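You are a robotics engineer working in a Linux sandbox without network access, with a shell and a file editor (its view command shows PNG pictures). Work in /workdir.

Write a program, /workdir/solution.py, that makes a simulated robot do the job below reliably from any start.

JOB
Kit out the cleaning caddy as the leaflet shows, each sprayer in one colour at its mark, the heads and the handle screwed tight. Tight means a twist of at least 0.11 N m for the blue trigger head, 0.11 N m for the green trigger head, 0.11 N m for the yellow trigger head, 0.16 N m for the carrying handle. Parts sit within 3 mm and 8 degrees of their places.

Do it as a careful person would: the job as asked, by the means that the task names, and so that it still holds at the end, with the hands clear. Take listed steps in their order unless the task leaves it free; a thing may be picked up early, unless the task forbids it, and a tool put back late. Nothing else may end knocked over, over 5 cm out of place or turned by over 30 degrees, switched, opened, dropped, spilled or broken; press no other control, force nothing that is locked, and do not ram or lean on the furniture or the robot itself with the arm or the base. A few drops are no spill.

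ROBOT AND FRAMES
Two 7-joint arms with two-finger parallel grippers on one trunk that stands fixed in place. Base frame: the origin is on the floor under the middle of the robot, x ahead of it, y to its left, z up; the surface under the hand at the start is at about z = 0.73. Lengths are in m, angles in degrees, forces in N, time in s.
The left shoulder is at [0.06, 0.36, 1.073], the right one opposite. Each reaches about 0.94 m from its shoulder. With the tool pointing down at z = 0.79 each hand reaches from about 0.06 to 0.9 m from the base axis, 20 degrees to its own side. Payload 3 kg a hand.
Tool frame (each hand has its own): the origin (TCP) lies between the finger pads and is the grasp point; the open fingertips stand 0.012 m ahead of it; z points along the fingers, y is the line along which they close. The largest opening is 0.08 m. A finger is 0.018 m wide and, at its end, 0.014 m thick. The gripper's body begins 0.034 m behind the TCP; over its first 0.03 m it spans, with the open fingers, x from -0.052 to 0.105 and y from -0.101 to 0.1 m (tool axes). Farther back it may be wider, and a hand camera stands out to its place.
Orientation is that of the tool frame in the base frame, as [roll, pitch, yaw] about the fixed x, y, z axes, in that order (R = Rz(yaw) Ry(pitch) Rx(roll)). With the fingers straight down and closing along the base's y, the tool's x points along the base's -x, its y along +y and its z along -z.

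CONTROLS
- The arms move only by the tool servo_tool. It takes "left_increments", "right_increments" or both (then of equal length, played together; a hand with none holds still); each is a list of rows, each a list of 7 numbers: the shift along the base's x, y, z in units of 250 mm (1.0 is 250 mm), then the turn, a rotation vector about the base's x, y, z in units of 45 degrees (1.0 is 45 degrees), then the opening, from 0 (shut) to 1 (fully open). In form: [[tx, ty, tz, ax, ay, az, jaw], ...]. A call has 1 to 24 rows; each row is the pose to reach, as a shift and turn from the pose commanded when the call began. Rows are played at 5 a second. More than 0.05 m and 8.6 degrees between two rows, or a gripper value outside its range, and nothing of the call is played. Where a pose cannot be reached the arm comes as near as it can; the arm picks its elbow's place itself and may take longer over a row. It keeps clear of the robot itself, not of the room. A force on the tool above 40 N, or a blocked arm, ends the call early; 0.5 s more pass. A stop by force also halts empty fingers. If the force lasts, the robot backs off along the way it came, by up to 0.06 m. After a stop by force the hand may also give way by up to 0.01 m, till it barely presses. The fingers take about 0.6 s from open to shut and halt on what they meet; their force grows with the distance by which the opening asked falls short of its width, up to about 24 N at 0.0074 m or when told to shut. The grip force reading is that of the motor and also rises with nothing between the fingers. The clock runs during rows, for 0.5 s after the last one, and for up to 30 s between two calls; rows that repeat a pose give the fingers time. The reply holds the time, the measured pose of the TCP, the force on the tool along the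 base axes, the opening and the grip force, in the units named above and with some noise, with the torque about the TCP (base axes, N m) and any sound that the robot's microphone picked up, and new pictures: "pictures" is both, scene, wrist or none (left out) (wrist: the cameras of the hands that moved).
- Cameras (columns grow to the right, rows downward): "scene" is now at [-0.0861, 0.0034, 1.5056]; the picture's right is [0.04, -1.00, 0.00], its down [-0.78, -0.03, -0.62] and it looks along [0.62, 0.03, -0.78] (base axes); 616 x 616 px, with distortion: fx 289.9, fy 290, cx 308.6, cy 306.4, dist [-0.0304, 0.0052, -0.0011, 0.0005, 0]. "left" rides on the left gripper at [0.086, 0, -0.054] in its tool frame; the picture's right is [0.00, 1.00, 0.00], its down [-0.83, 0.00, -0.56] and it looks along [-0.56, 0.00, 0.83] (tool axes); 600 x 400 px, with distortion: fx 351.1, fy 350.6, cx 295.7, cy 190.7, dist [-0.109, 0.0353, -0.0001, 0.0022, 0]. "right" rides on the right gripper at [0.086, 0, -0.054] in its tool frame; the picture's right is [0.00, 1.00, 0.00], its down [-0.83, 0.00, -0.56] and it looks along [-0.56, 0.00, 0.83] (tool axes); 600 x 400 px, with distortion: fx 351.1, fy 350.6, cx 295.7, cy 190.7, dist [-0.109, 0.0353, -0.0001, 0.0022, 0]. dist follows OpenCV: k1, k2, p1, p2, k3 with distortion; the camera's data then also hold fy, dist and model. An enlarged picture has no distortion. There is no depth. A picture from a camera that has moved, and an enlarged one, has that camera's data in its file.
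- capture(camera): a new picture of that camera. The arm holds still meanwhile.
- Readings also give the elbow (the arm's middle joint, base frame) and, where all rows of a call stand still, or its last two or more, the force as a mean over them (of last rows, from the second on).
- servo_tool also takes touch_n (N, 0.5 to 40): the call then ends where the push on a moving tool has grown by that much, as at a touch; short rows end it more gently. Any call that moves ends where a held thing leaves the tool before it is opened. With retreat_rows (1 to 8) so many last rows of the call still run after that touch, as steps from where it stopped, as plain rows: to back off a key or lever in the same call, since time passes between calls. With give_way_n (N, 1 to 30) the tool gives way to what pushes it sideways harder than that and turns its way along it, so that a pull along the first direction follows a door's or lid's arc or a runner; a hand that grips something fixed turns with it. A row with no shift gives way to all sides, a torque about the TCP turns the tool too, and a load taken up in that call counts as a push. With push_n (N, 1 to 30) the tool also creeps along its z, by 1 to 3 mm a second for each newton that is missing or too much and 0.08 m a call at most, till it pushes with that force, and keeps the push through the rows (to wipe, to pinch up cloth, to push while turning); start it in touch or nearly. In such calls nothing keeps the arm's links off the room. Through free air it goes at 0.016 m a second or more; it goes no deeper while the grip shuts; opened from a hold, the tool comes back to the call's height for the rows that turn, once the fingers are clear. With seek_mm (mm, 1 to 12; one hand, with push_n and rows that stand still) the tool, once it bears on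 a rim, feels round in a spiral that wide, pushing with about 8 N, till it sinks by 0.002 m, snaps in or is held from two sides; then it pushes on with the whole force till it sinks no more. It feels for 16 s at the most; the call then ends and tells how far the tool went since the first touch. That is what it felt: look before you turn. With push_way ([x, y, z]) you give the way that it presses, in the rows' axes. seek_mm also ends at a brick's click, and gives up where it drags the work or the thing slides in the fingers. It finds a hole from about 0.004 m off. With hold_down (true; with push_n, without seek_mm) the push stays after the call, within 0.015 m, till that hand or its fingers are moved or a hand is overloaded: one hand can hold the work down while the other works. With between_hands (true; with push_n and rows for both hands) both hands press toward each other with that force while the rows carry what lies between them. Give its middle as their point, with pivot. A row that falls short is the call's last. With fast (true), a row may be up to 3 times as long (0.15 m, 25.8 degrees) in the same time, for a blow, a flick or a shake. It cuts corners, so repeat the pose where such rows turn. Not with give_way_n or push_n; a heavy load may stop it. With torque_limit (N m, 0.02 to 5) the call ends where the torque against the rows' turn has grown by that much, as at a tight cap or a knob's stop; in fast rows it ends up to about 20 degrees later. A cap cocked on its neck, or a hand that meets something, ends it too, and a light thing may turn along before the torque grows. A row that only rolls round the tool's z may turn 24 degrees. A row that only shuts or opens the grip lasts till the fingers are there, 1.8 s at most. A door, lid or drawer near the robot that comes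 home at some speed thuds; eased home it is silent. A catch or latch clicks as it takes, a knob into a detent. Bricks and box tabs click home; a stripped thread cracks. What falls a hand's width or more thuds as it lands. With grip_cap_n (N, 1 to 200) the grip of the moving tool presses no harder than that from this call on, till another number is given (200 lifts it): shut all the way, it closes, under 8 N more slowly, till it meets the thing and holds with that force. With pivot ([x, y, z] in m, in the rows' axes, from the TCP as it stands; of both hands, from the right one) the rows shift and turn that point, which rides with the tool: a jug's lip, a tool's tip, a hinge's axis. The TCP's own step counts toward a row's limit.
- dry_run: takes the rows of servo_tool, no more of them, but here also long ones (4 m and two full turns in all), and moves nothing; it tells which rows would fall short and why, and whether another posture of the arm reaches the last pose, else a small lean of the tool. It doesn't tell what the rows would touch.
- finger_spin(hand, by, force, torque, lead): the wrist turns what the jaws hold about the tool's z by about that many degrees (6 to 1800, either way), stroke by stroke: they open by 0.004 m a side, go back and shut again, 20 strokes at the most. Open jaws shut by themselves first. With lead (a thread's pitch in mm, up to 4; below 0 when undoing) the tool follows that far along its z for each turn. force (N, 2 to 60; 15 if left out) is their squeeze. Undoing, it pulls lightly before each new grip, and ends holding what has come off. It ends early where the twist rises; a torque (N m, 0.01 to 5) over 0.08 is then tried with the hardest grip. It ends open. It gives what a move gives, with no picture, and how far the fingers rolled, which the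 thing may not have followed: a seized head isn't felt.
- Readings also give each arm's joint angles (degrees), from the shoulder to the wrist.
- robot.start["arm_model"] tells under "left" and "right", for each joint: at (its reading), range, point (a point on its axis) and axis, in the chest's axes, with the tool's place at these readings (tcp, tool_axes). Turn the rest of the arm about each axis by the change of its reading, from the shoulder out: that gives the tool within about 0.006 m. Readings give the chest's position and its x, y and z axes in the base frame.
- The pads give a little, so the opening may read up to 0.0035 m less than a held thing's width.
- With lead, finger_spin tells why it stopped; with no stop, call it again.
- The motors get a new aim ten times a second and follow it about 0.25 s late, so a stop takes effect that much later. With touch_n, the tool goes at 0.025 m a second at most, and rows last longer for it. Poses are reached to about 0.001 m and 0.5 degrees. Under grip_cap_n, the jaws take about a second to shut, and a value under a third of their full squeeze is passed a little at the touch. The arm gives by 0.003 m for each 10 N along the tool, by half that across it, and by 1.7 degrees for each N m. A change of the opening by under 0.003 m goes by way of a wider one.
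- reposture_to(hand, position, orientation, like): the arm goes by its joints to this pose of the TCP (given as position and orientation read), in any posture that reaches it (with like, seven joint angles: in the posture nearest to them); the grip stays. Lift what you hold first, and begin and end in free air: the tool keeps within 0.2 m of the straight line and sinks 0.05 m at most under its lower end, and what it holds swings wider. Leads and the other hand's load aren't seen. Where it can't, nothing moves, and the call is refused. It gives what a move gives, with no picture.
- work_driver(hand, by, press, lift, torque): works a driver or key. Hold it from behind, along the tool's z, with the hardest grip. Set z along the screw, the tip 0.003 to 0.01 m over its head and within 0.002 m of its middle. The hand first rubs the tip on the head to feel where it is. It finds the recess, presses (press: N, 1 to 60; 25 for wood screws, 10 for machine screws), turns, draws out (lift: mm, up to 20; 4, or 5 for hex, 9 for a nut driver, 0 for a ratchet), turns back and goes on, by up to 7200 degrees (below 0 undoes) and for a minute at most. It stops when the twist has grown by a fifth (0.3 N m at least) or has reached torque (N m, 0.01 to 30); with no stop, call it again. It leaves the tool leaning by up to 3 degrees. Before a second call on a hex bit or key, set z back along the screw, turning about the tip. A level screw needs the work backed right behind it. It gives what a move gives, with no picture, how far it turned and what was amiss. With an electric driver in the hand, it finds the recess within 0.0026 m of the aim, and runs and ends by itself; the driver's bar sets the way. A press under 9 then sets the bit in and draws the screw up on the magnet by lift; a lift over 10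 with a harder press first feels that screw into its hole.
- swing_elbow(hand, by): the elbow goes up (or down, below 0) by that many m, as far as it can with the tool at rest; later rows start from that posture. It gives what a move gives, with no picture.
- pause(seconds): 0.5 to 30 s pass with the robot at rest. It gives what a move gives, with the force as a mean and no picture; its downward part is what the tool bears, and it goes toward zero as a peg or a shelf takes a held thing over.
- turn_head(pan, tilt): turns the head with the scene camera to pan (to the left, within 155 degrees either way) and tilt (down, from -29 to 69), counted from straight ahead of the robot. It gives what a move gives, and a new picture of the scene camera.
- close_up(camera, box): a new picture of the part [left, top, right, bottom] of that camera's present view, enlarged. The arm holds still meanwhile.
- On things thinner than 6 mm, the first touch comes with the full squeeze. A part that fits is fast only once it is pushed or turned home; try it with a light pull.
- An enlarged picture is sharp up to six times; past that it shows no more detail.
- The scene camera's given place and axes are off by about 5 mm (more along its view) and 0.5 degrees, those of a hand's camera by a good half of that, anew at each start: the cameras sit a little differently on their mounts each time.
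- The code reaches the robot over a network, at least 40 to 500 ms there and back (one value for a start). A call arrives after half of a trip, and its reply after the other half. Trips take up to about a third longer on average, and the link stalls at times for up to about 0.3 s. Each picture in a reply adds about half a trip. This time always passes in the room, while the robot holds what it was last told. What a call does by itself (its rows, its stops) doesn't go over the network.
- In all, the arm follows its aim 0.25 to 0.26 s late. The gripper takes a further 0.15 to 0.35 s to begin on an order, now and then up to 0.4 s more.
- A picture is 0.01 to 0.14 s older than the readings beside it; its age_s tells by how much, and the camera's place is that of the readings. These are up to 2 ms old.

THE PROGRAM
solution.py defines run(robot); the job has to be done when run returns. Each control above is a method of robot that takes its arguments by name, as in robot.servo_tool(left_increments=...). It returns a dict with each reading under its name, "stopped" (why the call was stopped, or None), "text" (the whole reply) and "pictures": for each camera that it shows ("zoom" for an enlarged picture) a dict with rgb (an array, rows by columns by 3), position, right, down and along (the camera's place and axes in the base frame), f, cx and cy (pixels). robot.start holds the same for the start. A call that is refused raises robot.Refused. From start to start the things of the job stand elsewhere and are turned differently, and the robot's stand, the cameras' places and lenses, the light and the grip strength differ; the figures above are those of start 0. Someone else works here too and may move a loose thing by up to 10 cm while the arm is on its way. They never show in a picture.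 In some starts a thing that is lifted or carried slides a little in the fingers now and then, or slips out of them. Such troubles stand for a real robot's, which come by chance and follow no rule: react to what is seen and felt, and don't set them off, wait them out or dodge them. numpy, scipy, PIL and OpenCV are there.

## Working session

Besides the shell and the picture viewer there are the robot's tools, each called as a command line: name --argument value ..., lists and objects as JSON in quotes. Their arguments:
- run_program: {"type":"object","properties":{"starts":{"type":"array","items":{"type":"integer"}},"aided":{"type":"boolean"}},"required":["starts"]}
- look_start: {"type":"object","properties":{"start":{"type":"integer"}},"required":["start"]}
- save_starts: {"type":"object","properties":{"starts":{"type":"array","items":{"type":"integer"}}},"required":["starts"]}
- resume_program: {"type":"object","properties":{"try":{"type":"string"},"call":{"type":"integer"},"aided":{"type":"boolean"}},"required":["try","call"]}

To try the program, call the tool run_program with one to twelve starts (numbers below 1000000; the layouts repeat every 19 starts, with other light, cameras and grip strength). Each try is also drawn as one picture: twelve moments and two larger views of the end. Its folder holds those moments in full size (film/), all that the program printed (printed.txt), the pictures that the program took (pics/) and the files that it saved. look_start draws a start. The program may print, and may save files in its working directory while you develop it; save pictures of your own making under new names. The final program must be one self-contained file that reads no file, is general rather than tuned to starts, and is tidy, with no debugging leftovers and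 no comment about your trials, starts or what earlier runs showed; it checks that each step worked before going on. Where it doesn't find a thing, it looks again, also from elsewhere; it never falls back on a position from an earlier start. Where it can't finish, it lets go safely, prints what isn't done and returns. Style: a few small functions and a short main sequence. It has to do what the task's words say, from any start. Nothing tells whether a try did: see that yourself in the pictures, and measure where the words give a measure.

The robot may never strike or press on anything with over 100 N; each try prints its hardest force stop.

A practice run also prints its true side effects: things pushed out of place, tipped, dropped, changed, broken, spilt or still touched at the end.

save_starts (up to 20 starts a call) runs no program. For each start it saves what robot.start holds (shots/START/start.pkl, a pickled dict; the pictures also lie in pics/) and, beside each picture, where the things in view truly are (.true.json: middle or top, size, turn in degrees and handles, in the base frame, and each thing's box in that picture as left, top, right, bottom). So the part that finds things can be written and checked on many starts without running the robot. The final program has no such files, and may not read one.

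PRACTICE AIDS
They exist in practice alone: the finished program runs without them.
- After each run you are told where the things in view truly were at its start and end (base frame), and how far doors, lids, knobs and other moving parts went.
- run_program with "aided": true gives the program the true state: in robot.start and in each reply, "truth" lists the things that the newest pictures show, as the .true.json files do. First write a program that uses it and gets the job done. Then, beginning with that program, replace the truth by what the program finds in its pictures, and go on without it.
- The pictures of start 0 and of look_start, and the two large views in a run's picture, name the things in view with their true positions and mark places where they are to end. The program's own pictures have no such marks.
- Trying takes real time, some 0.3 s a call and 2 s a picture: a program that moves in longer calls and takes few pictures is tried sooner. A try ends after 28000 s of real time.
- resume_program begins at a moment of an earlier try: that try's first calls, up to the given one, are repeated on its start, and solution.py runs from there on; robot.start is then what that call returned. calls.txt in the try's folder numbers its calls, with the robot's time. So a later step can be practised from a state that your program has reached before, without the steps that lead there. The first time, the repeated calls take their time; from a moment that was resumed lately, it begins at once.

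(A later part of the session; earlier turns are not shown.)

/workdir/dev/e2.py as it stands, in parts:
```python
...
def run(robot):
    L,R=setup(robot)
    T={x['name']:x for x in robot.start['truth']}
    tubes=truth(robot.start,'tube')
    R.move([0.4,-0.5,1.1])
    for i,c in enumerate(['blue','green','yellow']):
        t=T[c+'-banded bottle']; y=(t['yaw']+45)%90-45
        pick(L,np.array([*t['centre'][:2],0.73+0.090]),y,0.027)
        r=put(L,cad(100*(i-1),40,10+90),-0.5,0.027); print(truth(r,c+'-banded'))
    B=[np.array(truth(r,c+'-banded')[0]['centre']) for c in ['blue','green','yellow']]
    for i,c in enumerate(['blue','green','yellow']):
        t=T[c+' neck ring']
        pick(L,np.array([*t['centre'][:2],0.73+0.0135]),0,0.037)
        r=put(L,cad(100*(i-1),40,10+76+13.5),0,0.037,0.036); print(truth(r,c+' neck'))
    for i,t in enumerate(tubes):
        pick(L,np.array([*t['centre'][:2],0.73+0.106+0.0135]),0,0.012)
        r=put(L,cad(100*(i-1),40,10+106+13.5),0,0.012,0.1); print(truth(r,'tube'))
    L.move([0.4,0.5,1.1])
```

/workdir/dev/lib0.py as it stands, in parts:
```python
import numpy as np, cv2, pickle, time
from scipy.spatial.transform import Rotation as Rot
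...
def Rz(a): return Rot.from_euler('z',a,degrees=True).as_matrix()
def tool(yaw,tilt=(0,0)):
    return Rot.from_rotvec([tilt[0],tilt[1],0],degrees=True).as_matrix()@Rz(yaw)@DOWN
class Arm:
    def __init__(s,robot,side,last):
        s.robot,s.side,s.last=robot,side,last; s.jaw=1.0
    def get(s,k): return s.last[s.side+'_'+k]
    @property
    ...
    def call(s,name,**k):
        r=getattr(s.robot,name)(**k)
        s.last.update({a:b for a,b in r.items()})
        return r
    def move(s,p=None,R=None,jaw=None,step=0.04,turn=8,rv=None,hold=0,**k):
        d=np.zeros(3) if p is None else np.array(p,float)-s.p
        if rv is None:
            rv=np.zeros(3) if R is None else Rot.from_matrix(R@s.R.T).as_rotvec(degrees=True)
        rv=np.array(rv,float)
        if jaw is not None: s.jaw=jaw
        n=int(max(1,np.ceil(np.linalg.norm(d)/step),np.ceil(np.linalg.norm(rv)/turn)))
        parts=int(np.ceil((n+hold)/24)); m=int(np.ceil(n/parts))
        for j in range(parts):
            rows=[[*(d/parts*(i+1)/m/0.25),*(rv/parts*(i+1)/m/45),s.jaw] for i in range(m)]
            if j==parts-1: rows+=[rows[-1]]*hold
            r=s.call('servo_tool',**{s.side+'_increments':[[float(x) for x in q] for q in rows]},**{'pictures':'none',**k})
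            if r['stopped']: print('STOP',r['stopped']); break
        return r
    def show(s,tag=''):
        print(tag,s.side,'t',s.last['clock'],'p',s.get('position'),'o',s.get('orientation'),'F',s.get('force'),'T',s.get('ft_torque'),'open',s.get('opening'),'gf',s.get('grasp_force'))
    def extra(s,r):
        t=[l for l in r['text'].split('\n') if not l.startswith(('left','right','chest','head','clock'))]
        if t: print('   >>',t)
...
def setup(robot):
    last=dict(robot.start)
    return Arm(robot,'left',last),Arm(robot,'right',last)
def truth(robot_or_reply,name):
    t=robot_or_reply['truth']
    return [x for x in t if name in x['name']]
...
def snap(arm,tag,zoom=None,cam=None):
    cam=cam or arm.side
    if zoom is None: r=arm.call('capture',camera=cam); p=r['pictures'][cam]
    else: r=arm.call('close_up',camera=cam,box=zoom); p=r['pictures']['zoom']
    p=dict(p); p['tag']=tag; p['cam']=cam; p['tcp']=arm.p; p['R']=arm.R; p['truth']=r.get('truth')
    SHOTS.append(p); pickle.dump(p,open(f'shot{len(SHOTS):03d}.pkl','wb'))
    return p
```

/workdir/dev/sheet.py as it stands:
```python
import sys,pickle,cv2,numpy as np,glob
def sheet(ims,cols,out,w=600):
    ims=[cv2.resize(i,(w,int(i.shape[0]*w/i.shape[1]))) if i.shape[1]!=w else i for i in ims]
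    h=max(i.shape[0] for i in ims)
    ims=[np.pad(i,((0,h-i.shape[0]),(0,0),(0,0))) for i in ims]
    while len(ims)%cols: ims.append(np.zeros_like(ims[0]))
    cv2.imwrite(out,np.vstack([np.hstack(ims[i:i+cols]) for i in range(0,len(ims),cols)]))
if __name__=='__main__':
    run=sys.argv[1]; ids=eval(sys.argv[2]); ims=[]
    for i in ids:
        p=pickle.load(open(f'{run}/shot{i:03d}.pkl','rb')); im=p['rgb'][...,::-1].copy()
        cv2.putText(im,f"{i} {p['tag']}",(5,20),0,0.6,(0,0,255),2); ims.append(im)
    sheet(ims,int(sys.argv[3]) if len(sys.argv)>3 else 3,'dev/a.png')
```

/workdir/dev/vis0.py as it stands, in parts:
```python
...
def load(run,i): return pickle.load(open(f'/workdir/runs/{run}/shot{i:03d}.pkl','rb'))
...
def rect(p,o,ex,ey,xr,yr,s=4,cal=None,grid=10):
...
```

```bash
cd /workdir; python3 - <<'E'
s=open('dev/lib0.py').read()
s=s.replace("s.jaw=1.0\n","s.jaw=1.0; s.cp=s.p; s.cR=s.R\n")
s=s.replace("np.array(p,float)-s.p\n","np.array(p,float)-s.cp\n").replace("R@s.R.T","R@s.cR.T")
s=s.replace("""            if r['stopped']: print('STOP',r['stopped']); break
""","""            s.cp=s.cp+d/parts; s.cR=Rot.from_rotvec(rv/parts,degrees=True).as_matrix()@s.cR
            a=1 if (r['stopped'] or 'push_n' in k or 'give_way_n' in k or np.linalg.norm(s.cp-s.p)>0.005) else 0.25
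            s.cp=s.cp+a*(s.p-s.cp); s.cR=Rot.from_rotvec(a*Rot.from_matrix(s.R@s.cR.T).as_rotvec()).as_matrix()@s.cR
            if r['stopped']: print('STOP',r['stopped']); break
""")
s=s.replace("import numpy as np, cv2, pickle, time","import numpy as np, cv2, pickle, time, builtins\ndef print(*a): builtins.print(*a,file=open('log.txt','a'))")
s=s.replace("'chest','head','clock'))]","'chest','head','clock','stopped in','stops so'))]")
open('dev/lib0.py','w').write(s)
E
cat > dev/e4.py <<'E'
CAD=np.array([0.5849,-0.0069,0.73]); CYAW=-90.5
def cad(x,y,z): return CAD+Rz(CYAW)@np.array([x,y,z])/1000
def pick(A,p,yaw,w,up=0.97,tag=''):
    Rt=tool(yaw)
    A.move([p[0],p[1],up],Rt,jaw=min(1,(w+0.025)/0.08))
    A.move(p+[0,0,0.02],Rt); A.move(p,Rt,step=0.01);A.show('at')
    r=A.move(jaw=0); A.show('grip'); A.extra(r)
    snap(A,'grip'+tag)
    r=A.move([p[0],p[1],up]); A.show('up'); A.extra(r)
def put(A,p,yaw,w,above=0.03,up=0.97,release=True,tag='',push=8):
    Rt=tool(yaw)
    r=A.move([p[0],p[1],up],Rt); A.extra(r)
    A.move(p+[0,0,above+0.012],Rt); A.show('above'); snap(A,'above'+tag)
    A.move(p+[0,0,above],Rt); A.show('near'); print('   dz mm',(A.p-p)*1000)
    r=A.move(hold=2,push_n=push,seek_mm=4); A.show('down'); A.extra(r); print('   dz mm',(A.p-p)*1000)
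    if not release: return
    A.move(jaw=min(1,(w+0.012)/0.08)); A.show('open')
    A.move([p[0],p[1],up]); r=A.call('capture',camera='scene')
    return r
def run(robot):
    L,R=setup(robot)
    T={x['name']:x for x in robot.start['truth']}
    tubes=truth(robot.start,'tube')
    R.move([0.45,-0.35,1.05])
    for i,c in [(1,'green')]:
        t=T[c+'-banded bottle']; y=(t['yaw']+45)%90-45
        pick(L,np.array([*t['centre'][:2],0.73+0.095]),y,0.027)
        r=put(L,cad(100*(i-1)+2,40,8+95),-0.5,0.027,0.026); print(truth(r,c+'-banded'))
        t=T[c+' neck ring']
        pick(L,np.array([*t['centre'][:2],0.73+0.014]),0,0.037)
        r=put(L,cad(100*(i-1),42,8+78+14),0,0.037,0.030); print(truth(r,c+' neck'))
        t=tubes[1]
        pick(L,np.array([*t['centre'][:2],0.73+0.108+0.014]),0,0.012,1.0)
        r=put(L,cad(100*(i-1),40,8+106+14),0,0.012,0.01,1.0,push=3); print(truth(r,'tube'))
    L.move([0.4,0.5,1.1])
    t=T['green trigger head']; a=np.radians(t['yaw'])
    p=np.array([*(np.array(t['centre'][:2])+0.0085*np.array([np.cos(a),np.sin(a)])),0.73+0.044])
    pick(R,p,t['yaw']+180,0.02)
    put(R,cad(0,40,8+104+44-10),t['yaw']+180,0.02,0.016,release=False,push=5)
    print('CALLS')
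    for j in range(8):
        r=R.move(rv=[0,0,-24],turn=8,push_n=4,torque_limit=0.1); R.show(f'turn{j}'); R.extra(r)
    r=R.call('capture',camera='scene'); print(truth(r,'green'))
E
cat dev/lib0.py dev/e4.py > solution.py
```

```text
(no output)
```

run_program --starts '[0]' --aided true

```text
start 0: the program ran to its end; ended at 147 s after 64 calls; force stops 0; side effects: caddy head green is still touched; picture: runs/007_start0/film.png
truly, at the start (base frame, m): cleaning caddy middle [0.585, -0.007, 0.751], turned -90.0 degrees; blue-banded bottle middle [0.698, 0.273, 0.782], turned -62.0 degrees; blue neck ring middle [0.463, 0.136, 0.734], turned 170.0 degrees; dip tube middle [0.558, 0.411, 0.797], turned -87.0 degrees; green-banded bottle middle [0.445, 0.044, 0.782], turned -3.0 degrees; green neck ring middle [0.433, 0.343, 0.734], turned 123.0 degrees; dip tube middle [0.561, 0.361, 0.797], turned -87.0 degrees; yellow-banded bottle middle [0.534, 0.205, 0.782], turned -99.0 degrees; yellow neck ring middle [0.375, 0.011, 0.734], turned 55.0 degrees; dip tube middle [0.563, 0.311, 0.797], turned -87.0 degrees; pumice block middle [0.596, -0.364, 0.748], turned 96.0 degrees; round scrubbing brush middle [0.727, -0.06, 0.76], turned 53.0 degrees; small orange funnel middle [0.44, -0.086, 0.759], turned -18.0 degrees; blue trigger head middle [0.441, -0.269, 0.756], turned -82.0 degrees; green trigger head middle [0.524, -0.42, 0.756], turned -71.0 degrees; yellow trigger head middle [0.527, -0.291, 0.756], turned -58.0 degrees
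truly, at the end (base frame, m): cleaning caddy middle [0.585, -0.007, 0.751], turned -90.0 degrees; blue-banded bottle middle [0.698, 0.273, 0.782], turned -62.0 degrees; blue neck ring middle [0.463, 0.136, 0.734], turned 170.0 degrees; dip tube middle [0.558, 0.411, 0.797], turned -87.0 degrees; green-banded bottle middle [0.627, -0.005, 0.79], turned 0.0 degrees; green neck ring middle [0.628, -0.005, 0.82], turned 121.0 degrees; dip tube middle [0.628, -0.006, 0.803], turned -84.0 degrees; yellow-banded bottle middle [0.534, 0.205, 0.782], turned -99.0 degrees; yellow neck ring middle [0.375, 0.011, 0.734], turned 55.0 degrees; dip tube middle [0.563, 0.311, 0.797], turned -87.0 degrees; pumice block middle [0.596, -0.364, 0.748], turned 96.0 degrees; round scrubbing brush middle [0.727, -0.06, 0.76], turned 53.0 degrees; small orange funnel middle [0.44, -0.086, 0.759], turned -18.0 degrees; blue trigger head middle [0.441, -0.269, 0.756], turned -82.0 degrees; green trigger head middle [0.629, -0.014, 0.859], turned 96.0 degrees; yellow trigger head middle [0.527, -0.291, 0.756], turned -58.0 degrees
```

```bash
cd /workdir; d=$(ls -d runs/* | tail -1); echo $d; cat $d/log.txt | cut -c1-420; tail -12 $d/calls.txt
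```

```text
runs/007_start0
at left t 7.8 p [0.4462, 0.0435, 0.8265] o [-179.8, 0.2, 176.7] F [0.3, 0.4, 0.8] T [0.05, -0.02, 0.01] open 0.052 gf 0.1
grip left t 9.7 p [0.4462, 0.0437, 0.8262] o [-179.8, 0.1, 177.1] F [-0.5, -0.2, -0.3] T [0.0, -0.03, -0.02] open 0.0258 gf 24.4
up left t 11.7 p [0.4461, 0.0448, 0.9693] o [-179.9, 0.1, 177.1] F [-0.2, -0.4, -1.7] T [-0.01, 0.02, -0.02] open 0.0258 gf 23.4
above left t 14.9 p [0.6235, -0.0095, 0.8716] o [180.0, -0.2, 179.5] F [0.1, -1.0, 0.5] T [0.02, -0.04, -0.02] open 0.0258 gf 24.0
near left t 16.4 p [0.6242, -0.009, 0.8596] o [-179.9, -0.1, 179.5] F [-0.8, -0.1, -0.6] T [0.02, -0.01, -0.01] open 0.0258 gf 23.9
   dz mm [-0.68102385  0.24898527 26.6       ]
STOP stopped in row 3 (left hand): it sank and bears again, or is held from two sides; the commanded pose is now the measured one
down left t 25.6 p [0.6267, -0.0064, 0.8338] o [-180.0, -0.9, 179.0] F [-0.7, 0.0, 0.8] T [-0.01, 0.03, 0.01] open 0.0258 gf 23.7
   >> ['the left tool went since the first touch: [0.0021, 0.0021, -0.0174]']
   dz mm [1.81897615 2.84898527 0.8       ]
open left t 27.0 p [0.6266, -0.0064, 0.8338] o [-179.9, -0.9, 179.0] F [0.5, -0.1, -0.6] T [0.02, 0.01, 0.0] open 0.0386 gf 0.1
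[{'name': 'green-banded bottle', 'centre': [0.626, -0.007, 0.79], 'size': [0.044, 0.044, 0.104], 'yaw': -1.0, 'tilt': 0, 'foot_top_z': [0.738, 0.842]}]
at left t 35.5 p [0.4335, 0.3423, 0.7447] o [180.0, -0.1, 180.0] F [-0.4, -0.2, -0.2] T [-0.01, 0.02, -0.01] open 0.062 gf 0.1
grip left t 37.4 p [0.4334, 0.3423, 0.7447] o [180.0, -0.1, 180.0] F [-0.4, 0.2, 0.3] T [0.0, -0.03, -0.03] open 0.0359 gf 24.3
up left t 39.8 p [0.4323, 0.3432, 0.9685] o [180.0, -0.1, 180.0] F [-0.3, 0.5, 0.7] T [-0.06, -0.01, -0.02] open 0.0359 gf 23.9
above left t 44.2 p [0.6239, -0.007, 0.8717] o [180.0, 0.0, 180.0] F [-0.5, -0.3, 0.2] T [0.03, 0.0, -0.01] open 0.0359 gf 24.4
near left t 45.6 p [0.6232, -0.0076, 0.8607] o [180.0, 0.0, 180.0] F [0.4, -0.2, -0.3] T [-0.03, -0.03, 0.03] open 0.0359 gf 23.9
   dz mm [-3.69840077 -0.33348551 30.7       ]
STOP stopped in row 3 (left hand): it sank and bears again, or is held from two sides; the commanded pose is now the measured one
down left t 53.8 p [0.6265, -0.0066, 0.8304] o [-179.8, 0.1, -180.0] F [-0.8, 0.3, 1.4] T [0.04, -0.01, -0.02] open 0.0359 gf 24.0
   >> ['the left tool went since the first touch: [0.0025, 0.0014, -0.0258]']
   dz mm [-0.39840077  0.66651449  0.4       ]
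open left t 55.2 p [0.6265, -0.0066, 0.8304] o [-179.8, 0.2, -180.0] F [0.1, 0.3, -0.2] T [0.01, -0.01, -0.01] open 0.049 gf 0.0
[{'name': 'green neck ring', 'centre': [0.626, -0.007, 0.82], 'size': [0.037, 0.037, 0.008], 'yaw': 121.0, 'tilt': 0, 'foot_top_z': [0.816, 0.824]}]
at left t 63.0 p [0.5603, 0.3618, 0.8504] o [-179.8, 0.1, -180.0] F [0.4, 0.1, 0.2] T [-0.04, -0.02, -0.02] open 0.0369 gf 0.1
grip left t 64.7 p [0.5602, 0.3618, 0.8507] o [179.7, 0.1, 180.0] F [-0.3, 0.4, 0.0] T [0.04, -0.03, -0.02] open 0.0111 gf 23.9
up left t 66.7 p [0.5589, 0.3611, 0.9999] o [179.7, 0.0, 180.0] F [-0.3, 0.0, -0.3] T [0.01, 0.03, 0.01] open 0.0111 gf 24.2
above left t 71.0 p [0.6269, -0.0062, 0.8816] o [-180.0, 0.1, -179.9] F [-0.8, -0.9, 0.8] T [-0.01, 0.03, 0.01] open 0.0111 gf 24.3
near left t 72.5 p [0.6256, -0.0056, 0.8686] o [179.9, 0.0, -179.9] F [-0.2, 0.8, 0.5] T [-0.03, 0.03, -0.02] open 0.0111 gf 24.5
   dz mm [ 0.70152308  1.64906142 10.6       ]
down left t 91.9 p [0.6263, -0.0065, 0.8563] o [-179.9, -0.2, -179.5] F [-0.2, 0.0, 2.4] T [0.01, -0.01, -0.01] open 0.0111 gf 24.2
   >> ['the left tool went since the first touch: [0.0001, -0.0001, 0.0]']
   dz mm [ 1.40152308  0.74906142 -1.7       ]
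open left t 93.6 p [0.6263, -0.0065, 0.8559] o [-179.8, -0.2, -179.5] F [1.4, -0.3, 2.3] T [-0.01, -0.02, 0.02] open 0.0243 gf 1.4
[{'name': 'dip tube', 'centre': [0.558, 0.411, 0.797], 'size': [0.025, 0.025, 0.102], 'yaw': -87.0, 'tilt': 0, 'foot_top_z': [0.746, 0.848]}, {'name': 'dip tube', 'centre': [0.626, -0.007, 0.803], 'size': [0.025, 0.025, 0.102], 'yaw': -84.0, 'tilt': 0, 'foot_top_z': [0.752, 0.854]}, {'name': 'dip tube', 'centre': [0.563, 0.311, 0.797], 'size': [0.025, 0.025, 0.102], 'yaw': -87.0, 'tilt': 0, 'foot_top_z': [0.746, 0.84
at right t 106.9 p [0.5258, -0.427, 0.773] o [179.9, 0.0, -71.3] F [0.8, 0.0, -0.3] T [0.03, 0.04, 0.02] open 0.045 gf 0.1
grip right t 108.8 p [0.5258, -0.4272, 0.7739] o [179.9, 0.0, -70.9] F [0.1, -0.1, 0.6] T [-0.03, 0.0, 0.0] open 0.0196 gf 24.3
up right t 111.0 p [0.5275, -0.427, 0.9682] o [179.8, 0.0, -70.9] F [0.1, 0.6, -0.1] T [-0.03, 0.0, 0.03] open 0.0196 gf 23.8
above right t 115.4 p [0.6251, -0.007, 0.9055] o [-179.8, 0.1, -70.9] F [-0.2, -0.4, 0.9] T [0.03, -0.01, 0.01] open 0.0196 gf 23.7
near right t 117.0 p [0.6253, -0.0064, 0.8924] o [-179.8, 0.1, -71.0] F [1.4, 0.3, -0.6] T [0.0, -0.06, 0.01] open 0.0196 gf 24.0
   dz mm [ 0.40152308  0.84906142 16.4       ]
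down right t 135.6 p [0.6278, -0.004, 0.877] o [179.5, 0.4, -71.8] F [-4.1, 0.4, 5.1] T [0.13, 0.36, -0.01] open 0.0197 gf 24.4
   >> ['the right tool went since the first touch: [0.003, 0.0022, -0.0007]']
   dz mm [2.90152308 3.24906142 1.        ]
CALLS
turn0 right t 137.0 p [0.6289, -0.0047, 0.8769] o [179.6, 0.2, -95.6] F [-0.9, 0.3, 3.3] T [0.03, 0.11, -0.04] open 0.0197 gf 24.2
turn1 right t 138.3 p [0.6288, -0.0047, 0.8765] o [-179.9, -0.2, -120.0] F [-1.0, -0.5, 5.0] T [-0.08, -0.01, -0.01] open 0.0197 gf 23.5
turn2 right t 139.7 p [0.629, -0.0053, 0.8762] o [-179.8, -0.2, -144.2] F [-0.6, -0.4, 3.3] T [-0.03, 0.0, -0.01] open 0.0197 gf 24.0
turn3 right t 141.2 p [0.6292, -0.0053, 0.876] o [-179.6, -0.3, -168.0] F [-0.8, -0.6, 2.4] T [-0.13, 0.03, 0.0] open 0.0197 gf 24.3
turn4 right t 142.5 p [0.6286, -0.0066, 0.8758] o [-180.0, 0.0, 167.9] F [-1.0, -2.0, 3.7] T [-0.22, 0.01, -0.02] open 0.0197 gf 24.0
turn5 right t 143.9 p [0.6293, -0.0063, 0.8756] o [-179.5, -0.1, 144.1] F [-1.9, -2.3, 3.2] T [-0.21, 0.06, 0.02] open 0.0197 gf 23.8
turn6 right t 145.3 p [0.6287, -0.007, 0.8754] o [-179.7, 0.1, 120.0] F [-1.2, -2.6, 3.4] T [-0.19, 0.09, 0.01] open 0.0197 gf 25.0
turn7 right t 146.7 p [0.6284, -0.0067, 0.8752] o [-179.7, 0.3, 96.2] F [-4.6, -1.9, 4.0] T [-0.26, 0.27, 0.0] open 0.0197 gf 24.0
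[{'name': 'green-banded bottle', 'centre': [0.627, -0.006, 0.79], 'size': [0.044, 0.044, 0.104], 'yaw': 0.0, 'tilt': 1, 'foot_top_z': [0.738, 0.843]}, {'name': 'green neck ring', 'centre': [0.628, -0.005, 0.82], 'size': [0.037, 0.037, 0.008], 'yaw': 121.0, 'tilt': 1, 'foot_top_z': [0.816, 0.825]}, {'name': 'green trigger head', 'centre': [0.629, -0.014, 0.859], 'size': [0.069, 0.033, 0.053], 'yaw': 96.0, 'tilt': 1, '
53 115.7 s capture
54 117.0 s servo_tool
55 135.6 s servo_tool
56 137.0 s servo_tool
57 138.3 s servo_tool
58 139.7 s servo_tool
59 141.2 s servo_tool
60 142.5 s servo_tool
61 143.9 s servo_tool
62 145.3 s servo_tool
63 146.7 s servo_tool
64 147.0 s capture
```

```bash
cd /workdir; cat > dev/e5.py <<'E'
def regrip(A,back,w=0.036,lift=0.026,dz=0):
    j=w/0.08
    rows=[[0,0,0,0,0,0,j],[0,0,lift/0.25,0,0,0,j]]+[[0,0,lift/0.25,0,0,back*(i+1)/8/45,j] for i in range(8)]+[[0,0,lift/0.25,0,0,back/45,j],[0,0,dz/0.25,0,0,back/45,j],[0,0,dz/0.25,0,0,back/45,j],[0,0,dz/0.25,0,0,back/45,0]]
    r=A.call('servo_tool',**{A.side+'_increments':rows},pictures='none'); A.cp=A.p; A.cR=A.R; A.jaw=0
    A.show('regrip'); print(r['stopped'])
def run(robot):
    L,R=setup(robot); R.jaw=0
    t0=time.time()
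    for k in range(8):
        regrip(R,180)
        for j in range(2):
            r=R.move(rv=[0,0,-90],turn=12,push_n=4,torque_limit=0.12,**({'give_way_n':2} if k%2 else {})); R.show(f'turn{k}{j} {time.time()-t0:.0f}'); R.extra(r)
            if r['stopped']: break
        if r['stopped']: break
    r=R.call('capture',camera='scene'); print(truth(r,'green'))
    for j in range(25):
        r=R.move(rv=[0,0,-3],hold=3); R.show(f'fine{j} {time.time()-t0:.0f}'); R.extra(r)
        if j%5==4: r=R.call('capture',camera='scene'); print([(x['name'][:9],x['centre'],x['yaw']) for x in truth(r,'green')+truth(r,'caddy')])
E
cat dev/lib0.py dev/e5.py > solution.py
```

```text
(no output)
```

resume_program --try "runs/007_start0" --call 64 --aided true

```text
start 0: the program ran to its end; ended at 260 s after 55 calls; force stops 1, the hardest at 45 N; side effects: caddy head green is still touched; picture: runs/008_start0/film.png
truly, at the start (base frame, m): cleaning caddy middle [0.585, -0.007, 0.751], turned -90.0 degrees; blue-banded bottle middle [0.698, 0.273, 0.782], turned -62.0 degrees; blue neck ring middle [0.463, 0.136, 0.734], turned 170.0 degrees; dip tube middle [0.558, 0.411, 0.797], turned -87.0 degrees; green-banded bottle middle [0.445, 0.044, 0.782], turned -3.0 degrees; green neck ring middle [0.433, 0.343, 0.734], turned 123.0 degrees; dip tube middle [0.561, 0.361, 0.797], turned -87.0 degrees; yellow-banded bottle middle [0.534, 0.205, 0.782], turned -99.0 degrees; yellow neck ring middle [0.375, 0.011, 0.734], turned 55.0 degrees; dip tube middle [0.563, 0.311, 0.797], turned -87.0 degrees; pumice block middle [0.596, -0.364, 0.748], turned 96.0 degrees; round scrubbing brush middle [0.727, -0.06, 0.76], turned 53.0 degrees; small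 orange funnel middle [0.44, -0.086, 0.759], turned -18.0 degrees; blue trigger head middle [0.441, -0.269, 0.756], turned -82.0 degrees; green trigger head middle [0.524, -0.42, 0.756], turned -71.0 degrees; yellow trigger head middle [0.527, -0.291, 0.756], turned -58.0 degrees
truly, at the end (base frame, m): cleaning caddy middle [0.585, -0.006, 0.751], turned -90.0 degrees; blue-banded bottle middle [0.698, 0.273, 0.782], turned -62.0 degrees; blue neck ring middle [0.463, 0.136, 0.734], turned 170.0 degrees; dip tube middle [0.558, 0.411, 0.797], turned -87.0 degrees; green-banded bottle middle [0.631, -0.005, 0.792], turned 0.0 degrees; green neck ring middle [0.637, -0.005, 0.822], turned 119.0 degrees; dip tube middle [0.633, -0.005, 0.805], turned -84.0 degrees; yellow-banded bottle middle [0.534, 0.205, 0.782], turned -99.0 degrees; yellow neck ring middle [0.375, 0.011, 0.734], turned 55.0 degrees; dip tube middle [0.563, 0.311, 0.797], turned -87.0 degrees; pumice block middle [0.596, -0.364, 0.748], turned 96.0 degrees; round scrubbing brush middle [0.727, -0.06, 0.76], turned 53.0 degrees; small orange funnel middle [0.44, -0.086, 0.759], turned -18.0 degrees; blue trigger head middle [0.441, -0.269, 0.756], turned -82.0 degrees; green trigger head middle [0.639, 0.004, 0.856], turned -76.0 degrees; yellow trigger head middle [0.527, -0.291, 0.756], turned -58.0 degrees
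```

```bash
cd /workdir; d=$(ls -d runs/* | tail -1); echo $d; cat $d/log.txt | cut -c1-520
```

```text
runs/008_start0
regrip right t 152.2 p [0.6281, -0.0041, 0.8743] o [-180.0, -0.1, -83.9] F [0.1, 0.3, 0.1] T [0.03, -0.01, -0.01] open 0.0196 gf 24.0
None
turn00 11 right t 154.5 p [0.6293, -0.0048, 0.8733] o [-179.6, -0.2, -174.3] F [0.4, -3.0, 2.3] T [-0.2, 0.0, 0.03] open 0.0196 gf 23.6
turn01 16 right t 156.9 p [0.6279, -0.0053, 0.8726] o [-179.7, 0.4, 95.9] F [-0.7, -3.3, 1.9] T [-0.24, 0.06, 0.02] open 0.0196 gf 24.1
regrip right t 161.7 p [0.6293, -0.0023, 0.871] o [179.8, 0.1, -83.9] F [-2.1, -0.4, 0.1] T [0.03, 0.08, -0.01] open 0.0196 gf 24.6
None
turn10 29 right t 164.1 p [0.6298, -0.0036, 0.87] o [-179.1, 0.3, -174.2] F [-0.2, -3.2, 3.7] T [-0.25, -0.04, 0.04] open 0.0196 gf 23.8
turn11 36 right t 166.5 p [0.6293, -0.0059, 0.8696] o [-178.8, 1.3, 95.9] F [-2.3, -3.3, 4.4] T [-0.24, 0.12, 0.03] open 0.0195 gf 24.2
regrip right t 170.9 p [0.632, -0.0039, 0.8962] o [-178.6, 1.3, -83.1] F [0.0, -1.1, 6.7] T [0.01, 0.08, 0.02] open 0.0407 gf 0.0
stopped in row 14 (right hand): the force on the tool passed its limit at 45 N (the readings are from after the stop); the commanded pose is now the measured one
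turn20 50 right t 173.4 p [0.6318, -0.0028, 0.8984] o [-178.5, 1.6, -173.1] F [-1.2, 0.2, 2.9] T [-0.03, -0.04, 0.0] open 0.0 gf 16.3
turn21 53 right t 175.8 p [0.6317, -0.0031, 0.8987] o [-178.8, 1.4, 96.8] F [-0.2, 0.7, 3.2] T [0.04, 0.02, 0.01] open 0.0 gf 16.8
regrip right t 181.1 p [0.6305, -0.0038, 0.8962] o [-178.5, 1.3, -83.5] F [-0.3, -0.6, 0.7] T [-0.02, 0.0, 0.02] open 0.0 gf 18.2
None
turn30 64 right t 183.5 p [0.6312, -0.0044, 0.8964] o [-178.4, 1.8, -173.8] F [0.8, -0.6, 4.3] T [-0.07, 0.04, 0.06] open 0.0 gf 18.3
turn31 67 right t 185.8 p [0.6309, -0.0045, 0.8965] o [-178.6, 1.5, 96.0] F [0.3, -0.1, 2.1] T [-0.06, -0.02, -0.04] open 0.0 gf 18.8
regrip right t 190.9 p [0.6313, -0.0035, 0.8974] o [-178.7, 1.7, -83.4] F [-1.3, -0.9, 5.5] T [-0.01, -0.02, -0.01] open 0.0 gf 18.8
None
turn40 81 right t 193.4 p [0.6311, -0.0039, 0.8964] o [-178.4, 1.5, -173.8] F [0.1, -0.1, 3.5] T [-0.03, 0.03, -0.01] open 0.0 gf 18.8
turn41 86 right t 195.8 p [0.6308, -0.0044, 0.8948] o [-178.6, 1.5, 96.0] F [-0.1, -0.8, 3.4] T [0.0, -0.06, 0.02] open 0.0 gf 18.9
regrip right t 200.2 p [0.6312, -0.0032, 0.8996] o [-178.6, 1.4, -83.4] F [-2.5, -2.3, 10.5] T [-0.13, 0.19, 0.0] open 0.0 gf 18.7
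None
turn50 97 right t 202.7 p [0.6309, -0.0034, 0.8973] o [-178.7, 1.1, -173.5] F [-0.5, 0.6, 3.0] T [0.02, 0.01, -0.02] open 0.0 gf 19.3
turn51 101 right t 205.0 p [0.6311, -0.0042, 0.8953] o [-178.5, 1.2, 96.4] F [1.2, -0.5, 2.7] T [0.04, 0.02, -0.01] open 0.0 gf 18.4
regrip right t 209.7 p [0.6314, -0.0042, 0.8945] o [-178.6, 1.2, -83.6] F [-0.2, 0.1, -0.6] T [-0.01, -0.02, 0.0] open 0.0 gf 19.1
None
turn60 109 right t 212.1 p [0.6321, -0.005, 0.895] o [-178.8, 1.3, -173.7] F [0.3, -0.5, 4.9] T [0.03, 0.01, 0.0] open 0.0 gf 18.6
turn61 112 right t 214.4 p [0.6318, -0.0048, 0.8965] o [-178.7, 1.2, 96.4] F [-1.1, -0.5, 6.2] T [0.01, 0.03, -0.02] open 0.0 gf 19.0
regrip right t 219.8 p [0.6306, -0.006, 0.897] o [-178.6, 1.3, -83.4] F [-1.1, -0.5, 5.3] T [0.01, -0.01, 0.0] open 0.0 gf 19.1
None
turn70 121 right t 222.2 p [0.631, -0.006, 0.8975] o [-178.8, 1.4, -173.5] F [-0.8, 0.1, 2.5] T [0.02, -0.01, -0.02] open 0.0 gf 18.7
turn71 128 right t 224.6 p [0.6308, -0.0057, 0.8969] o [-178.6, 1.1, 96.4] F [-0.9, -1.4, 4.6] T [0.03, -0.01, -0.02] open 0.0 gf 18.5
[{'name': 'green-banded bottle', 'centre': [0.631, -0.005, 0.793], 'size': [0.044, 0.044, 0.104], 'yaw': 0.0, 'tilt': 9, 'foot_top_z': [0.737, 0.849]}, {'name': 'green neck ring', 'centre': [0.637, -0.004, 0.822], 'size': [0.037, 0.037, 0.008], 'yaw': 120.0, 'tilt': 9, 'foot_top_z': [0.815, 0.83]}, {'name': 'green trigger head', 'centre': [0.639, 0.006, 0.857], 'size': [0.069, 0.033, 0.053], 'yaw': -76.0, 'tilt': 9, 'foot_top_z': [0.827, 0.886]}]
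fine0 133 right t 226.6 p [0.6313, -0.0055, 0.8969] o [-178.8, 1.2, 93.5] F [-1.0, -1.3, 6.1] T [0.05, 0.01, -0.02] open 0.0 gf 18.6
fine1 137 right t 228.2 p [0.6311, -0.0052, 0.8968] o [-179.0, 1.4, 90.7] F [-0.8, -0.3, 5.8] T [0.08, -0.01, 0.03] open 0.0 gf 18.5
fine2 140 right t 229.7 p [0.6308, -0.0059, 0.897] o [-178.7, 1.2, 87.5] F [-1.5, -1.4, 4.3] T [-0.01, 0.02, 0.01] open 0.0 gf 18.7
fine3 144 right t 231.3 p [0.6309, -0.0053, 0.8969] o [-178.9, 1.2, 84.3] F [-0.2, -0.7, 4.2] T [0.03, -0.02, 0.02] open 0.0 gf 18.7
fine4 148 right t 232.9 p [0.6302, -0.0055, 0.8967] o [-178.9, 1.1, 81.6] F [-0.3, -0.7, 5.1] T [0.01, -0.01, 0.04] open 0.0 gf 19.1
[('green-ban', [0.631, -0.005, 0.793], 0.0), ('green nec', [0.637, -0.004, 0.822], 119.0), ('green tri', [0.639, 0.005, 0.856], -76.0), ('cleaning ', [0.585, -0.006, 0.751], -90.0)]
fine5 153 right t 234.9 p [0.6307, -0.0059, 0.8967] o [-178.8, 1.4, 78.4] F [-0.6, 0.7, 4.3] T [0.08, -0.03, 0.01] open 0.0 gf 18.7
fine6 157 right t 236.6 p [0.6307, -0.0057, 0.8967] o [-178.8, 1.2, 75.6] F [-1.3, -0.2, 4.8] T [0.04, -0.02, 0.02] open 0.0 gf 19.1
fine7 159 right t 238.1 p [0.6304, -0.0064, 0.8968] o [-178.9, 1.1, 72.4] F [0.2, -0.6, 4.9] T [0.04, -0.01, -0.01] open 0.0 gf 18.8
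fine8 161 right t 239.7 p [0.6307, -0.006, 0.8965] o [-178.7, 1.4, 69.3] F [-0.9, -0.9, 4.1] T [0.06, -0.01, -0.01] open 0.0 gf 18.9
fine9 163 right t 241.3 p [0.6299, -0.0058, 0.8966] o [-178.8, 1.2, 66.6] F [-0.4, -0.7, 3.8] T [0.01, -0.01, 0.02] open 0.0 gf 19.2
[('green-ban', [0.632, -0.006, 0.793], 0.0), ('green nec', [0.637, -0.005, 0.822], 119.0), ('green tri', [0.64, 0.004, 0.856], -76.0), ('cleaning ', [0.585, -0.006, 0.751], -90.0), ('caddy lea', [0.883, -0.068, 0.863], -93.0)]
fine10 168 right t 243.4 p [0.6304, -0.0058, 0.8966] o [-179.0, 1.4, 63.6] F [-1.2, 0.3, 5.5] T [0.02, -0.02, -0.01] open 0.0 gf 18.9
fine11 171 right t 245.0 p [0.6302, -0.0062, 0.8965] o [-178.8, 1.4, 60.4] F [-0.4, -0.4, 4.2] T [-0.01, 0.0, 0.0] open 0.0 gf 18.9
fine12 175 right t 246.6 p [0.6302, -0.0056, 0.8964] o [-178.8, 1.2, 57.3] F [-1.5, -0.9, 3.5] T [-0.01, -0.01, -0.01] open 0.0 gf 19.2
fine13 179 right t 248.2 p [0.6299, -0.0053, 0.8963] o [-178.9, 1.1, 56.7] F [-1.1, -0.4, 4.5] T [0.02, 0.05, 0.01] open 0.0 gf 18.4
fine14 181 right t 249.2 p [0.63, -0.0053, 0.8963] o [-178.8, 1.1, 56.7] F [-0.9, -1.3, 4.0] T [-0.01, 0.01, -0.01] open 0.0 gf 18.8
[('green-ban', [0.631, -0.006, 0.792], 0.0), ('green nec', [0.637, -0.005, 0.822], 119.0), ('green tri', [0.639, 0.004, 0.856], -76.0), ('cleaning ', [0.585, -0.006, 0.751], -90.0)]
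fine15 185 right t 250.6 p [0.63, -0.0053, 0.8963] o [-178.8, 1.1, 56.7] F [-0.5, 0.2, 4.9] T [0.01, -0.01, 0.01] open 0.0 gf 19.2
fine16 186 right t 251.6 p [0.63, -0.0053, 0.8963] o [-178.8, 1.1, 56.7] F [-0.6, -1.0, 5.5] T [0.03, -0.01, 0.01] open 0.0 gf 18.9
fine17 188 right t 252.5 p [0.63, -0.0053, 0.8963] o [-178.8, 1.1, 56.7] F [-0.3, -0.3, 3.8] T [0.03, 0.0, -0.01] open 0.0 gf 18.5
fine18 190 right t 253.6 p [0.6299, -0.0053, 0.8963] o [-178.8, 1.1, 56.7] F [0.0, 0.0, 4.5] T [0.02, -0.02, 0.01] open 0.0 gf 18.4
fine19 191 right t 254.5 p [0.6299, -0.0053, 0.8963] o [-178.8, 1.1, 56.7] F [-1.0, 0.2, 4.8] T [0.03, 0.02, -0.01] open 0.0 gf 19.2
[('green-ban', [0.631, -0.006, 0.792], 0.0), ('green nec', [0.637, -0.005, 0.822], 119.0), ('green tri', [0.639, 0.004, 0.856], -76.0), ('cleaning ', [0.585, -0.006, 0.751], -90.0)]
fine20 196 right t 256.0 p [0.6299, -0.0053, 0.8963] o [-178.8, 1.1, 56.7] F [-0.3, -0.5, 4.2] T [0.0, -0.01, 0.01] open 0.0 gf 18.8
fine21 198 right t 257.0 p [0.6299, -0.0053, 0.8962] o [-178.8, 1.1, 56.7] F [-0.6, 0.1, 5.1] T [0.0, -0.02, 0.03] open 0.0 gf 18.5
fine22 200 right t 257.9 p [0.6299, -0.0053, 0.8962] o [-178.8, 1.1, 56.7] F [-1.1, -0.7, 4.5] T [-0.01, 0.0, 0.01] open 0.0 gf 18.6
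fine23 202 right t 258.9 p [0.6299, -0.0053, 0.8962] o [-178.8, 1.1, 56.7] F [-0.8, -0.1, 4.3] T [0.02, -0.04, 0.0] open 0.0 gf 18.8
fine24 205 right t 259.9 p [0.6299, -0.0053, 0.8962] o [-178.8, 1.1, 56.7] F [0.2, 0.8, 4.6] T [0.02, -0.02, 0.03] open 0.0 gf 19.1
[('green-ban', [0.631, -0.005, 0.792], 0.0), ('green nec', [0.637, -0.005, 0.822], 119.0), ('green tri', [0.639, 0.004, 0.856], -76.0), ('cleaning ', [0.585, -0.006, 0.751], -90.0)]
```

```bash
cd /workdir; cat > dev/e5.py <<'E'
AX=np.array([0.6257,-0.0068])
def play(A,poses,**k):
    rows=[[*((np.array(p)-A.cp)/0.25),*(np.array(rv)/45),j] for p,rv,j in poses]
    r=A.call('servo_tool',**{A.side+'_increments':[[float(x) for x in q] for q in rows]},pictures='none',**k)
    A.cp=np.array(poses[-1][0]); A.cR=Rot.from_rotvec(poses[-1][1],degrees=True).as_matrix()@A.cR; A.jaw=poses[-1][2]
    if r['stopped']: A.cp=A.p; A.cR=A.R; print(r['stopped'])
    if 'push_n' in k: A.cp[2]=A.p[2]-0.0003*A.get('force')[2]
    return r
def yawof(R): return np.degrees(np.arctan2(-R[1,0],-R[0,0]))
def run(robot):
    L,R=setup(robot); R.jaw=0
    t0=time.time(); z=R.p[2]
    for k in range(8):
        j=0.05/0.08
        R.move(jaw=j); R.move([*AX,z+0.028],tool(yawof(R.cR)))
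        top=[*AX,z+0.028]
        r=play(R,[(top,[0,0,22.5*(i+1)],j) for i in range(8)])
        if k in(0,3): snap(R,'head on bottle')
        r=R.move([*AX,z],step=0.01,touch_n=5)
        if r['stopped']: return
        R.move(jaw=0); R.show('regrip')
        r=play(R,[(R.cp,[0,0,-12*(i+1)],0) for i in range(15)],push_n=4,torque_limit=0.12); R.show(f'turn{k} {time.time()-t0:.0f}'); R.extra(r)
        z=R.p[2]
        if r['stopped']: break
    def tr():
        r=R.call('capture',camera='scene'); print([(x['name'][:9],x['centre'],x['yaw'],x['tilt'],x['foot_top_z']) for x in truth(r,'green')+truth(r,'caddy')])
    tr()
    for j in range(16):
        y=yawof(R.R)
        r=R.move(rv=[0,0,-2.5],hold=2); R.show(f'fine{j} {time.time()-t0:.0f}'); R.extra(r)
        if j%4==3: tr()
        if r['stopped'] or abs(yawof(R.R)-y)<0.2: break
E
cat dev/lib0.py dev/e5.py > solution.py
```

```text
(no output)
```

resume_program --try "runs/007_start0" --call 64 --aided true

```text
start 0: the program ran to its end; ended at 209 s after 40 calls; force stops 0; side effects: caddy head green is still touched; picture: runs/009_start0/film.png
truly, at the start (base frame, m): cleaning caddy middle [0.585, -0.007, 0.751], turned -90.0 degrees; blue-banded bottle middle [0.698, 0.273, 0.782], turned -62.0 degrees; blue neck ring middle [0.463, 0.136, 0.734], turned 170.0 degrees; dip tube middle [0.558, 0.411, 0.797], turned -87.0 degrees; green-banded bottle middle [0.445, 0.044, 0.782], turned -3.0 degrees; green neck ring middle [0.433, 0.343, 0.734], turned 123.0 degrees; dip tube middle [0.561, 0.361, 0.797], turned -87.0 degrees; yellow-banded bottle middle [0.534, 0.205, 0.782], turned -99.0 degrees; yellow neck ring middle [0.375, 0.011, 0.734], turned 55.0 degrees; dip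 tube middle [0.563, 0.311, 0.797], turned -87.0 degrees; pumice block middle [0.596, -0.364, 0.748], turned 96.0 degrees; round scrubbing brush middle [0.727, -0.06, 0.76], turned 53.0 degrees; small orange funnel middle [0.44, -0.086, 0.759], turned -18.0 degrees; blue trigger head middle [0.441, -0.269, 0.756], turned -82.0 degrees; green trigger head middle [0.524, -0.42, 0.756], turned -71.0 degrees; yellow trigger head middle [0.527, -0.291, 0.756], turned -58.0 degrees
truly, at the end (base frame, m): cleaning caddy middle [0.584, -0.006, 0.751], turned -96.0 degrees; blue-banded bottle middle [0.698, 0.273, 0.782], turned -62.0 degrees; blue neck ring middle [0.463, 0.136, 0.734], turned 170.0 degrees; dip tube middle [0.558, 0.411, 0.797], turned -87.0 degrees; green-banded bottle middle [0.624, -0.009, 0.79], turned -10.0 degrees; green neck ring middle [0.625, -0.009, 0.82], turned 111.0 degrees; dip tube middle [0.624, -0.009, 0.803], turned -97.0 degrees; yellow-banded bottle middle [0.534, 0.205, 0.782], turned -99.0 degrees; yellow neck ring middle [0.375, 0.011, 0.734], turned 55.0 degrees; dip tube middle [0.563, 0.311, 0.797], turned -87.0 degrees; pumice block middle [0.596, -0.364, 0.748], turned 96.0 degrees; round scrubbing brush middle [0.727, -0.06, 0.76], turned 53.0 degrees; small orange funnel middle [0.44, -0.086, 0.759], turned -18.0 degrees; blue trigger head middle [0.441, -0.269, 0.756], turned -82.0 degrees; green trigger head middle [0.627, 0.0, 0.855], turned -104.0 degrees; yellow trigger head middle [0.527, -0.291, 0.756], turned -58.0 degrees
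```

```bash
cd /workdir; d=$(ls -d runs/* | tail -1); echo $d; cat $d/log.txt | cut -c1-520
```

```text
runs/009_start0
regrip right t 156.3 p [0.6252, -0.0065, 0.8738] o [179.7, -0.4, -84.1] F [0.0, 0.4, -0.3] T [0.01, 0.0, 0.0] open 0.0196 gf 24.0
turn0 23 right t 160.1 p [0.6253, -0.0061, 0.8721] o [179.4, -0.5, 95.7] F [1.0, -0.3, 3.8] T [-0.08, -0.03, 0.0] open 0.0196 gf 23.6
regrip right t 168.1 p [0.6267, -0.0068, 0.8717] o [-179.9, 0.1, -84.0] F [-0.7, 0.9, -0.4] T [0.01, 0.0, 0.01] open 0.0197 gf 24.1
turn1 42 right t 171.9 p [0.6264, -0.0063, 0.8699] o [-179.9, 0.0, 95.9] F [-1.9, 0.4, 3.4] T [0.04, 0.15, 0.0] open 0.0197 gf 23.3
regrip right t 180.1 p [0.6257, -0.0077, 0.8688] o [179.9, -0.2, -83.8] F [0.2, -0.2, 0.9] T [0.02, -0.03, 0.03] open 0.0196 gf 24.0
stopped in row 15 (right hand): the torque grew by the amount asked; the commanded pose is now the measured one
turn2 62 right t 184.1 p [0.6251, -0.0064, 0.8675] o [-179.9, -0.2, 97.3] F [-0.9, -0.8, 0.1] T [-0.01, 0.04, 0.0] open 0.0197 gf 24.3
[('green-ban', [0.625, -0.007, 0.79], -2.0, 0, [0.738, 0.842]), ('green nec', [0.626, -0.007, 0.82], 119.0, 0, [0.816, 0.824]), ('green tri', [0.624, 0.001, 0.855], -83.0, 0, [0.828, 0.881]), ('cleaning ', [0.585, -0.007, 0.751], -90.0, 0, [0.73, 0.772]), ('caddy lea', [0.883, -0.068, 0.863], -93.0, 0, [0.73, 0.995])]
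fine0 68 right t 186.0 p [0.6252, -0.0061, 0.8675] o [180.0, -0.2, 95.3] F [0.4, 0.0, -0.3] T [-0.03, 0.01, 0.21] open 0.0197 gf 23.9
fine1 71 right t 187.4 p [0.626, -0.0059, 0.8673] o [-179.7, -0.1, 92.8] F [-1.8, -0.3, 0.1] T [-0.04, 0.14, 0.25] open 0.0197 gf 23.5
fine2 74 right t 188.7 p [0.6261, -0.0059, 0.8673] o [-179.7, -0.1, 90.7] F [-0.7, -0.3, 0.8] T [-0.01, 0.01, 0.35] open 0.0197 gf 23.5
fine3 77 right t 190.1 p [0.626, -0.0059, 0.8673] o [-179.7, -0.1, 88.2] F [0.1, 0.7, 0.3] T [-0.03, -0.01, 0.44] open 0.0197 gf 24.8
[('green-ban', [0.626, -0.007, 0.79], -4.0, 0, [0.738, 0.842]), ('green nec', [0.626, -0.007, 0.82], 117.0, 0, [0.816, 0.824]), ('green tri', [0.626, 0.002, 0.855], -91.0, 0, [0.828, 0.881]), ('cleaning ', [0.585, -0.007, 0.751], -90.0, 0, [0.73, 0.772]), ('caddy lea', [0.883, -0.068, 0.863], -93.0, 0, [0.73, 0.995])]
fine4 81 right t 192.0 p [0.6259, -0.0058, 0.8673] o [-179.8, 0.0, 85.9] F [-1.0, -0.5, 0.1] T [-0.01, -0.01, 0.49] open 0.0196 gf 23.7
fine5 84 right t 193.3 p [0.6258, -0.0057, 0.8673] o [-179.8, 0.0, 83.2] F [-0.9, -0.2, 0.4] T [-0.01, 0.05, 0.54] open 0.0203 gf 24.4
fine6 87 right t 194.8 p [0.6257, -0.0057, 0.8673] o [-179.7, 0.0, 81.1] F [0.2, 0.0, 0.5] T [0.0, 0.04, 0.58] open 0.021 gf 24.2
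fine7 90 right t 196.1 p [0.6255, -0.0058, 0.8673] o [-179.9, 0.0, 78.3] F [-0.5, 0.5, 0.7] T [-0.08, -0.04, 0.6] open 0.0214 gf 24.0
[('green-ban', [0.625, -0.007, 0.79], -4.0, 0, [0.738, 0.842]), ('green nec', [0.626, -0.007, 0.82], 117.0, 0, [0.816, 0.824]), ('green tri', [0.626, 0.002, 0.854], -94.0, 0, [0.828, 0.881]), ('cleaning ', [0.585, -0.007, 0.751], -90.0, 0, [0.73, 0.772]), ('caddy lea', [0.883, -0.068, 0.863], -93.0, 0, [0.73, 0.995])]
fine8 95 right t 197.9 p [0.6255, -0.0056, 0.8672] o [180.0, 0.0, 76.1] F [-1.0, 0.7, -0.2] T [0.03, 0.03, 0.65] open 0.022 gf 23.8
fine9 98 right t 199.3 p [0.6255, -0.0061, 0.8674] o [-179.8, -0.1, 73.6] F [0.0, -0.8, 0.6] T [-0.04, 0.02, 0.63] open 0.0227 gf 24.2
fine10 101 right t 200.7 p [0.6254, -0.006, 0.8675] o [-179.8, -0.1, 71.2] F [-0.1, 0.5, -0.2] T [0.02, 0.01, 0.69] open 0.0231 gf 24.1
fine11 104 right t 202.0 p [0.6253, -0.0062, 0.8675] o [-179.8, -0.1, 68.6] F [0.6, -1.0, -0.6] T [-0.06, 0.04, 0.68] open 0.0237 gf 24.5
[('green-ban', [0.625, -0.008, 0.79], -6.0, 0, [0.738, 0.842]), ('green nec', [0.626, -0.008, 0.82], 115.0, 0, [0.816, 0.824]), ('green tri', [0.626, 0.001, 0.855], -98.0, 0, [0.828, 0.881]), ('cleaning ', [0.585, -0.007, 0.751], -92.0, 0, [0.73, 0.772]), ('caddy lea', [0.883, -0.068, 0.863], -93.0, 0, [0.73, 0.995])]
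fine12 109 right t 203.9 p [0.6251, -0.0066, 0.8676] o [-179.8, -0.1, 66.0] F [-0.2, -0.1, -0.8] T [0.02, -0.01, 0.71] open 0.0241 gf 24.1
fine13 112 right t 205.3 p [0.6251, -0.0061, 0.8677] o [-179.8, 0.0, 63.4] F [-0.1, -1.4, -0.6] T [-0.11, 0.05, 0.67] open 0.0249 gf 24.0
fine14 115 right t 206.7 p [0.625, -0.0061, 0.8677] o [-179.7, -0.1, 61.3] F [-0.4, -0.1, 0.6] T [0.01, 0.02, 0.61] open 0.025 gf 23.8
fine15 119 right t 208.1 p [0.6254, -0.0063, 0.8678] o [179.9, -0.1, 58.4] F [0.4, -1.5, 0.0] T [-0.14, 0.04, 0.57] open 0.0256 gf 24.0
[('green-ban', [0.624, -0.009, 0.79], -10.0, 1, [0.738, 0.843]), ('green nec', [0.625, -0.009, 0.82], 111.0, 1, [0.816, 0.825]), ('green tri', [0.627, 0.0, 0.855], -104.0, 1, [0.827, 0.882]), ('cleaning ', [0.584, -0.006, 0.751], -96.0, 0, [0.73, 0.772])]
```

```bash
cd /workdir; cat > dev/m2.py <<'E'
import sys; sys.path.insert(0,'/workdir/dev')
from vis0 import *
from sheet import sheet
cal=np.load('dev/calL0.npy'); r='004_start0'
ims=[]
for i,c in [(3,cal),(9,cal),(27,None)]:
    ims.append(rect(load(r,i),[0.63,-0.218,0.742],[0,-1,0],[1,0,0],(-50,50),(-50,50),4,c,10))
for i,c in [(3,cal),(9,cal),(27,None)]:
    ims.append(rect(load(r,i),[0.63,-0.218,0.874],[0,-1,0],[1,0,0],(-50,50),(-50,50),4,c,10))
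sheet(ims,3,'dev/a.png',400)
E
python3 dev/m2.py
```

```text
(no output)
```

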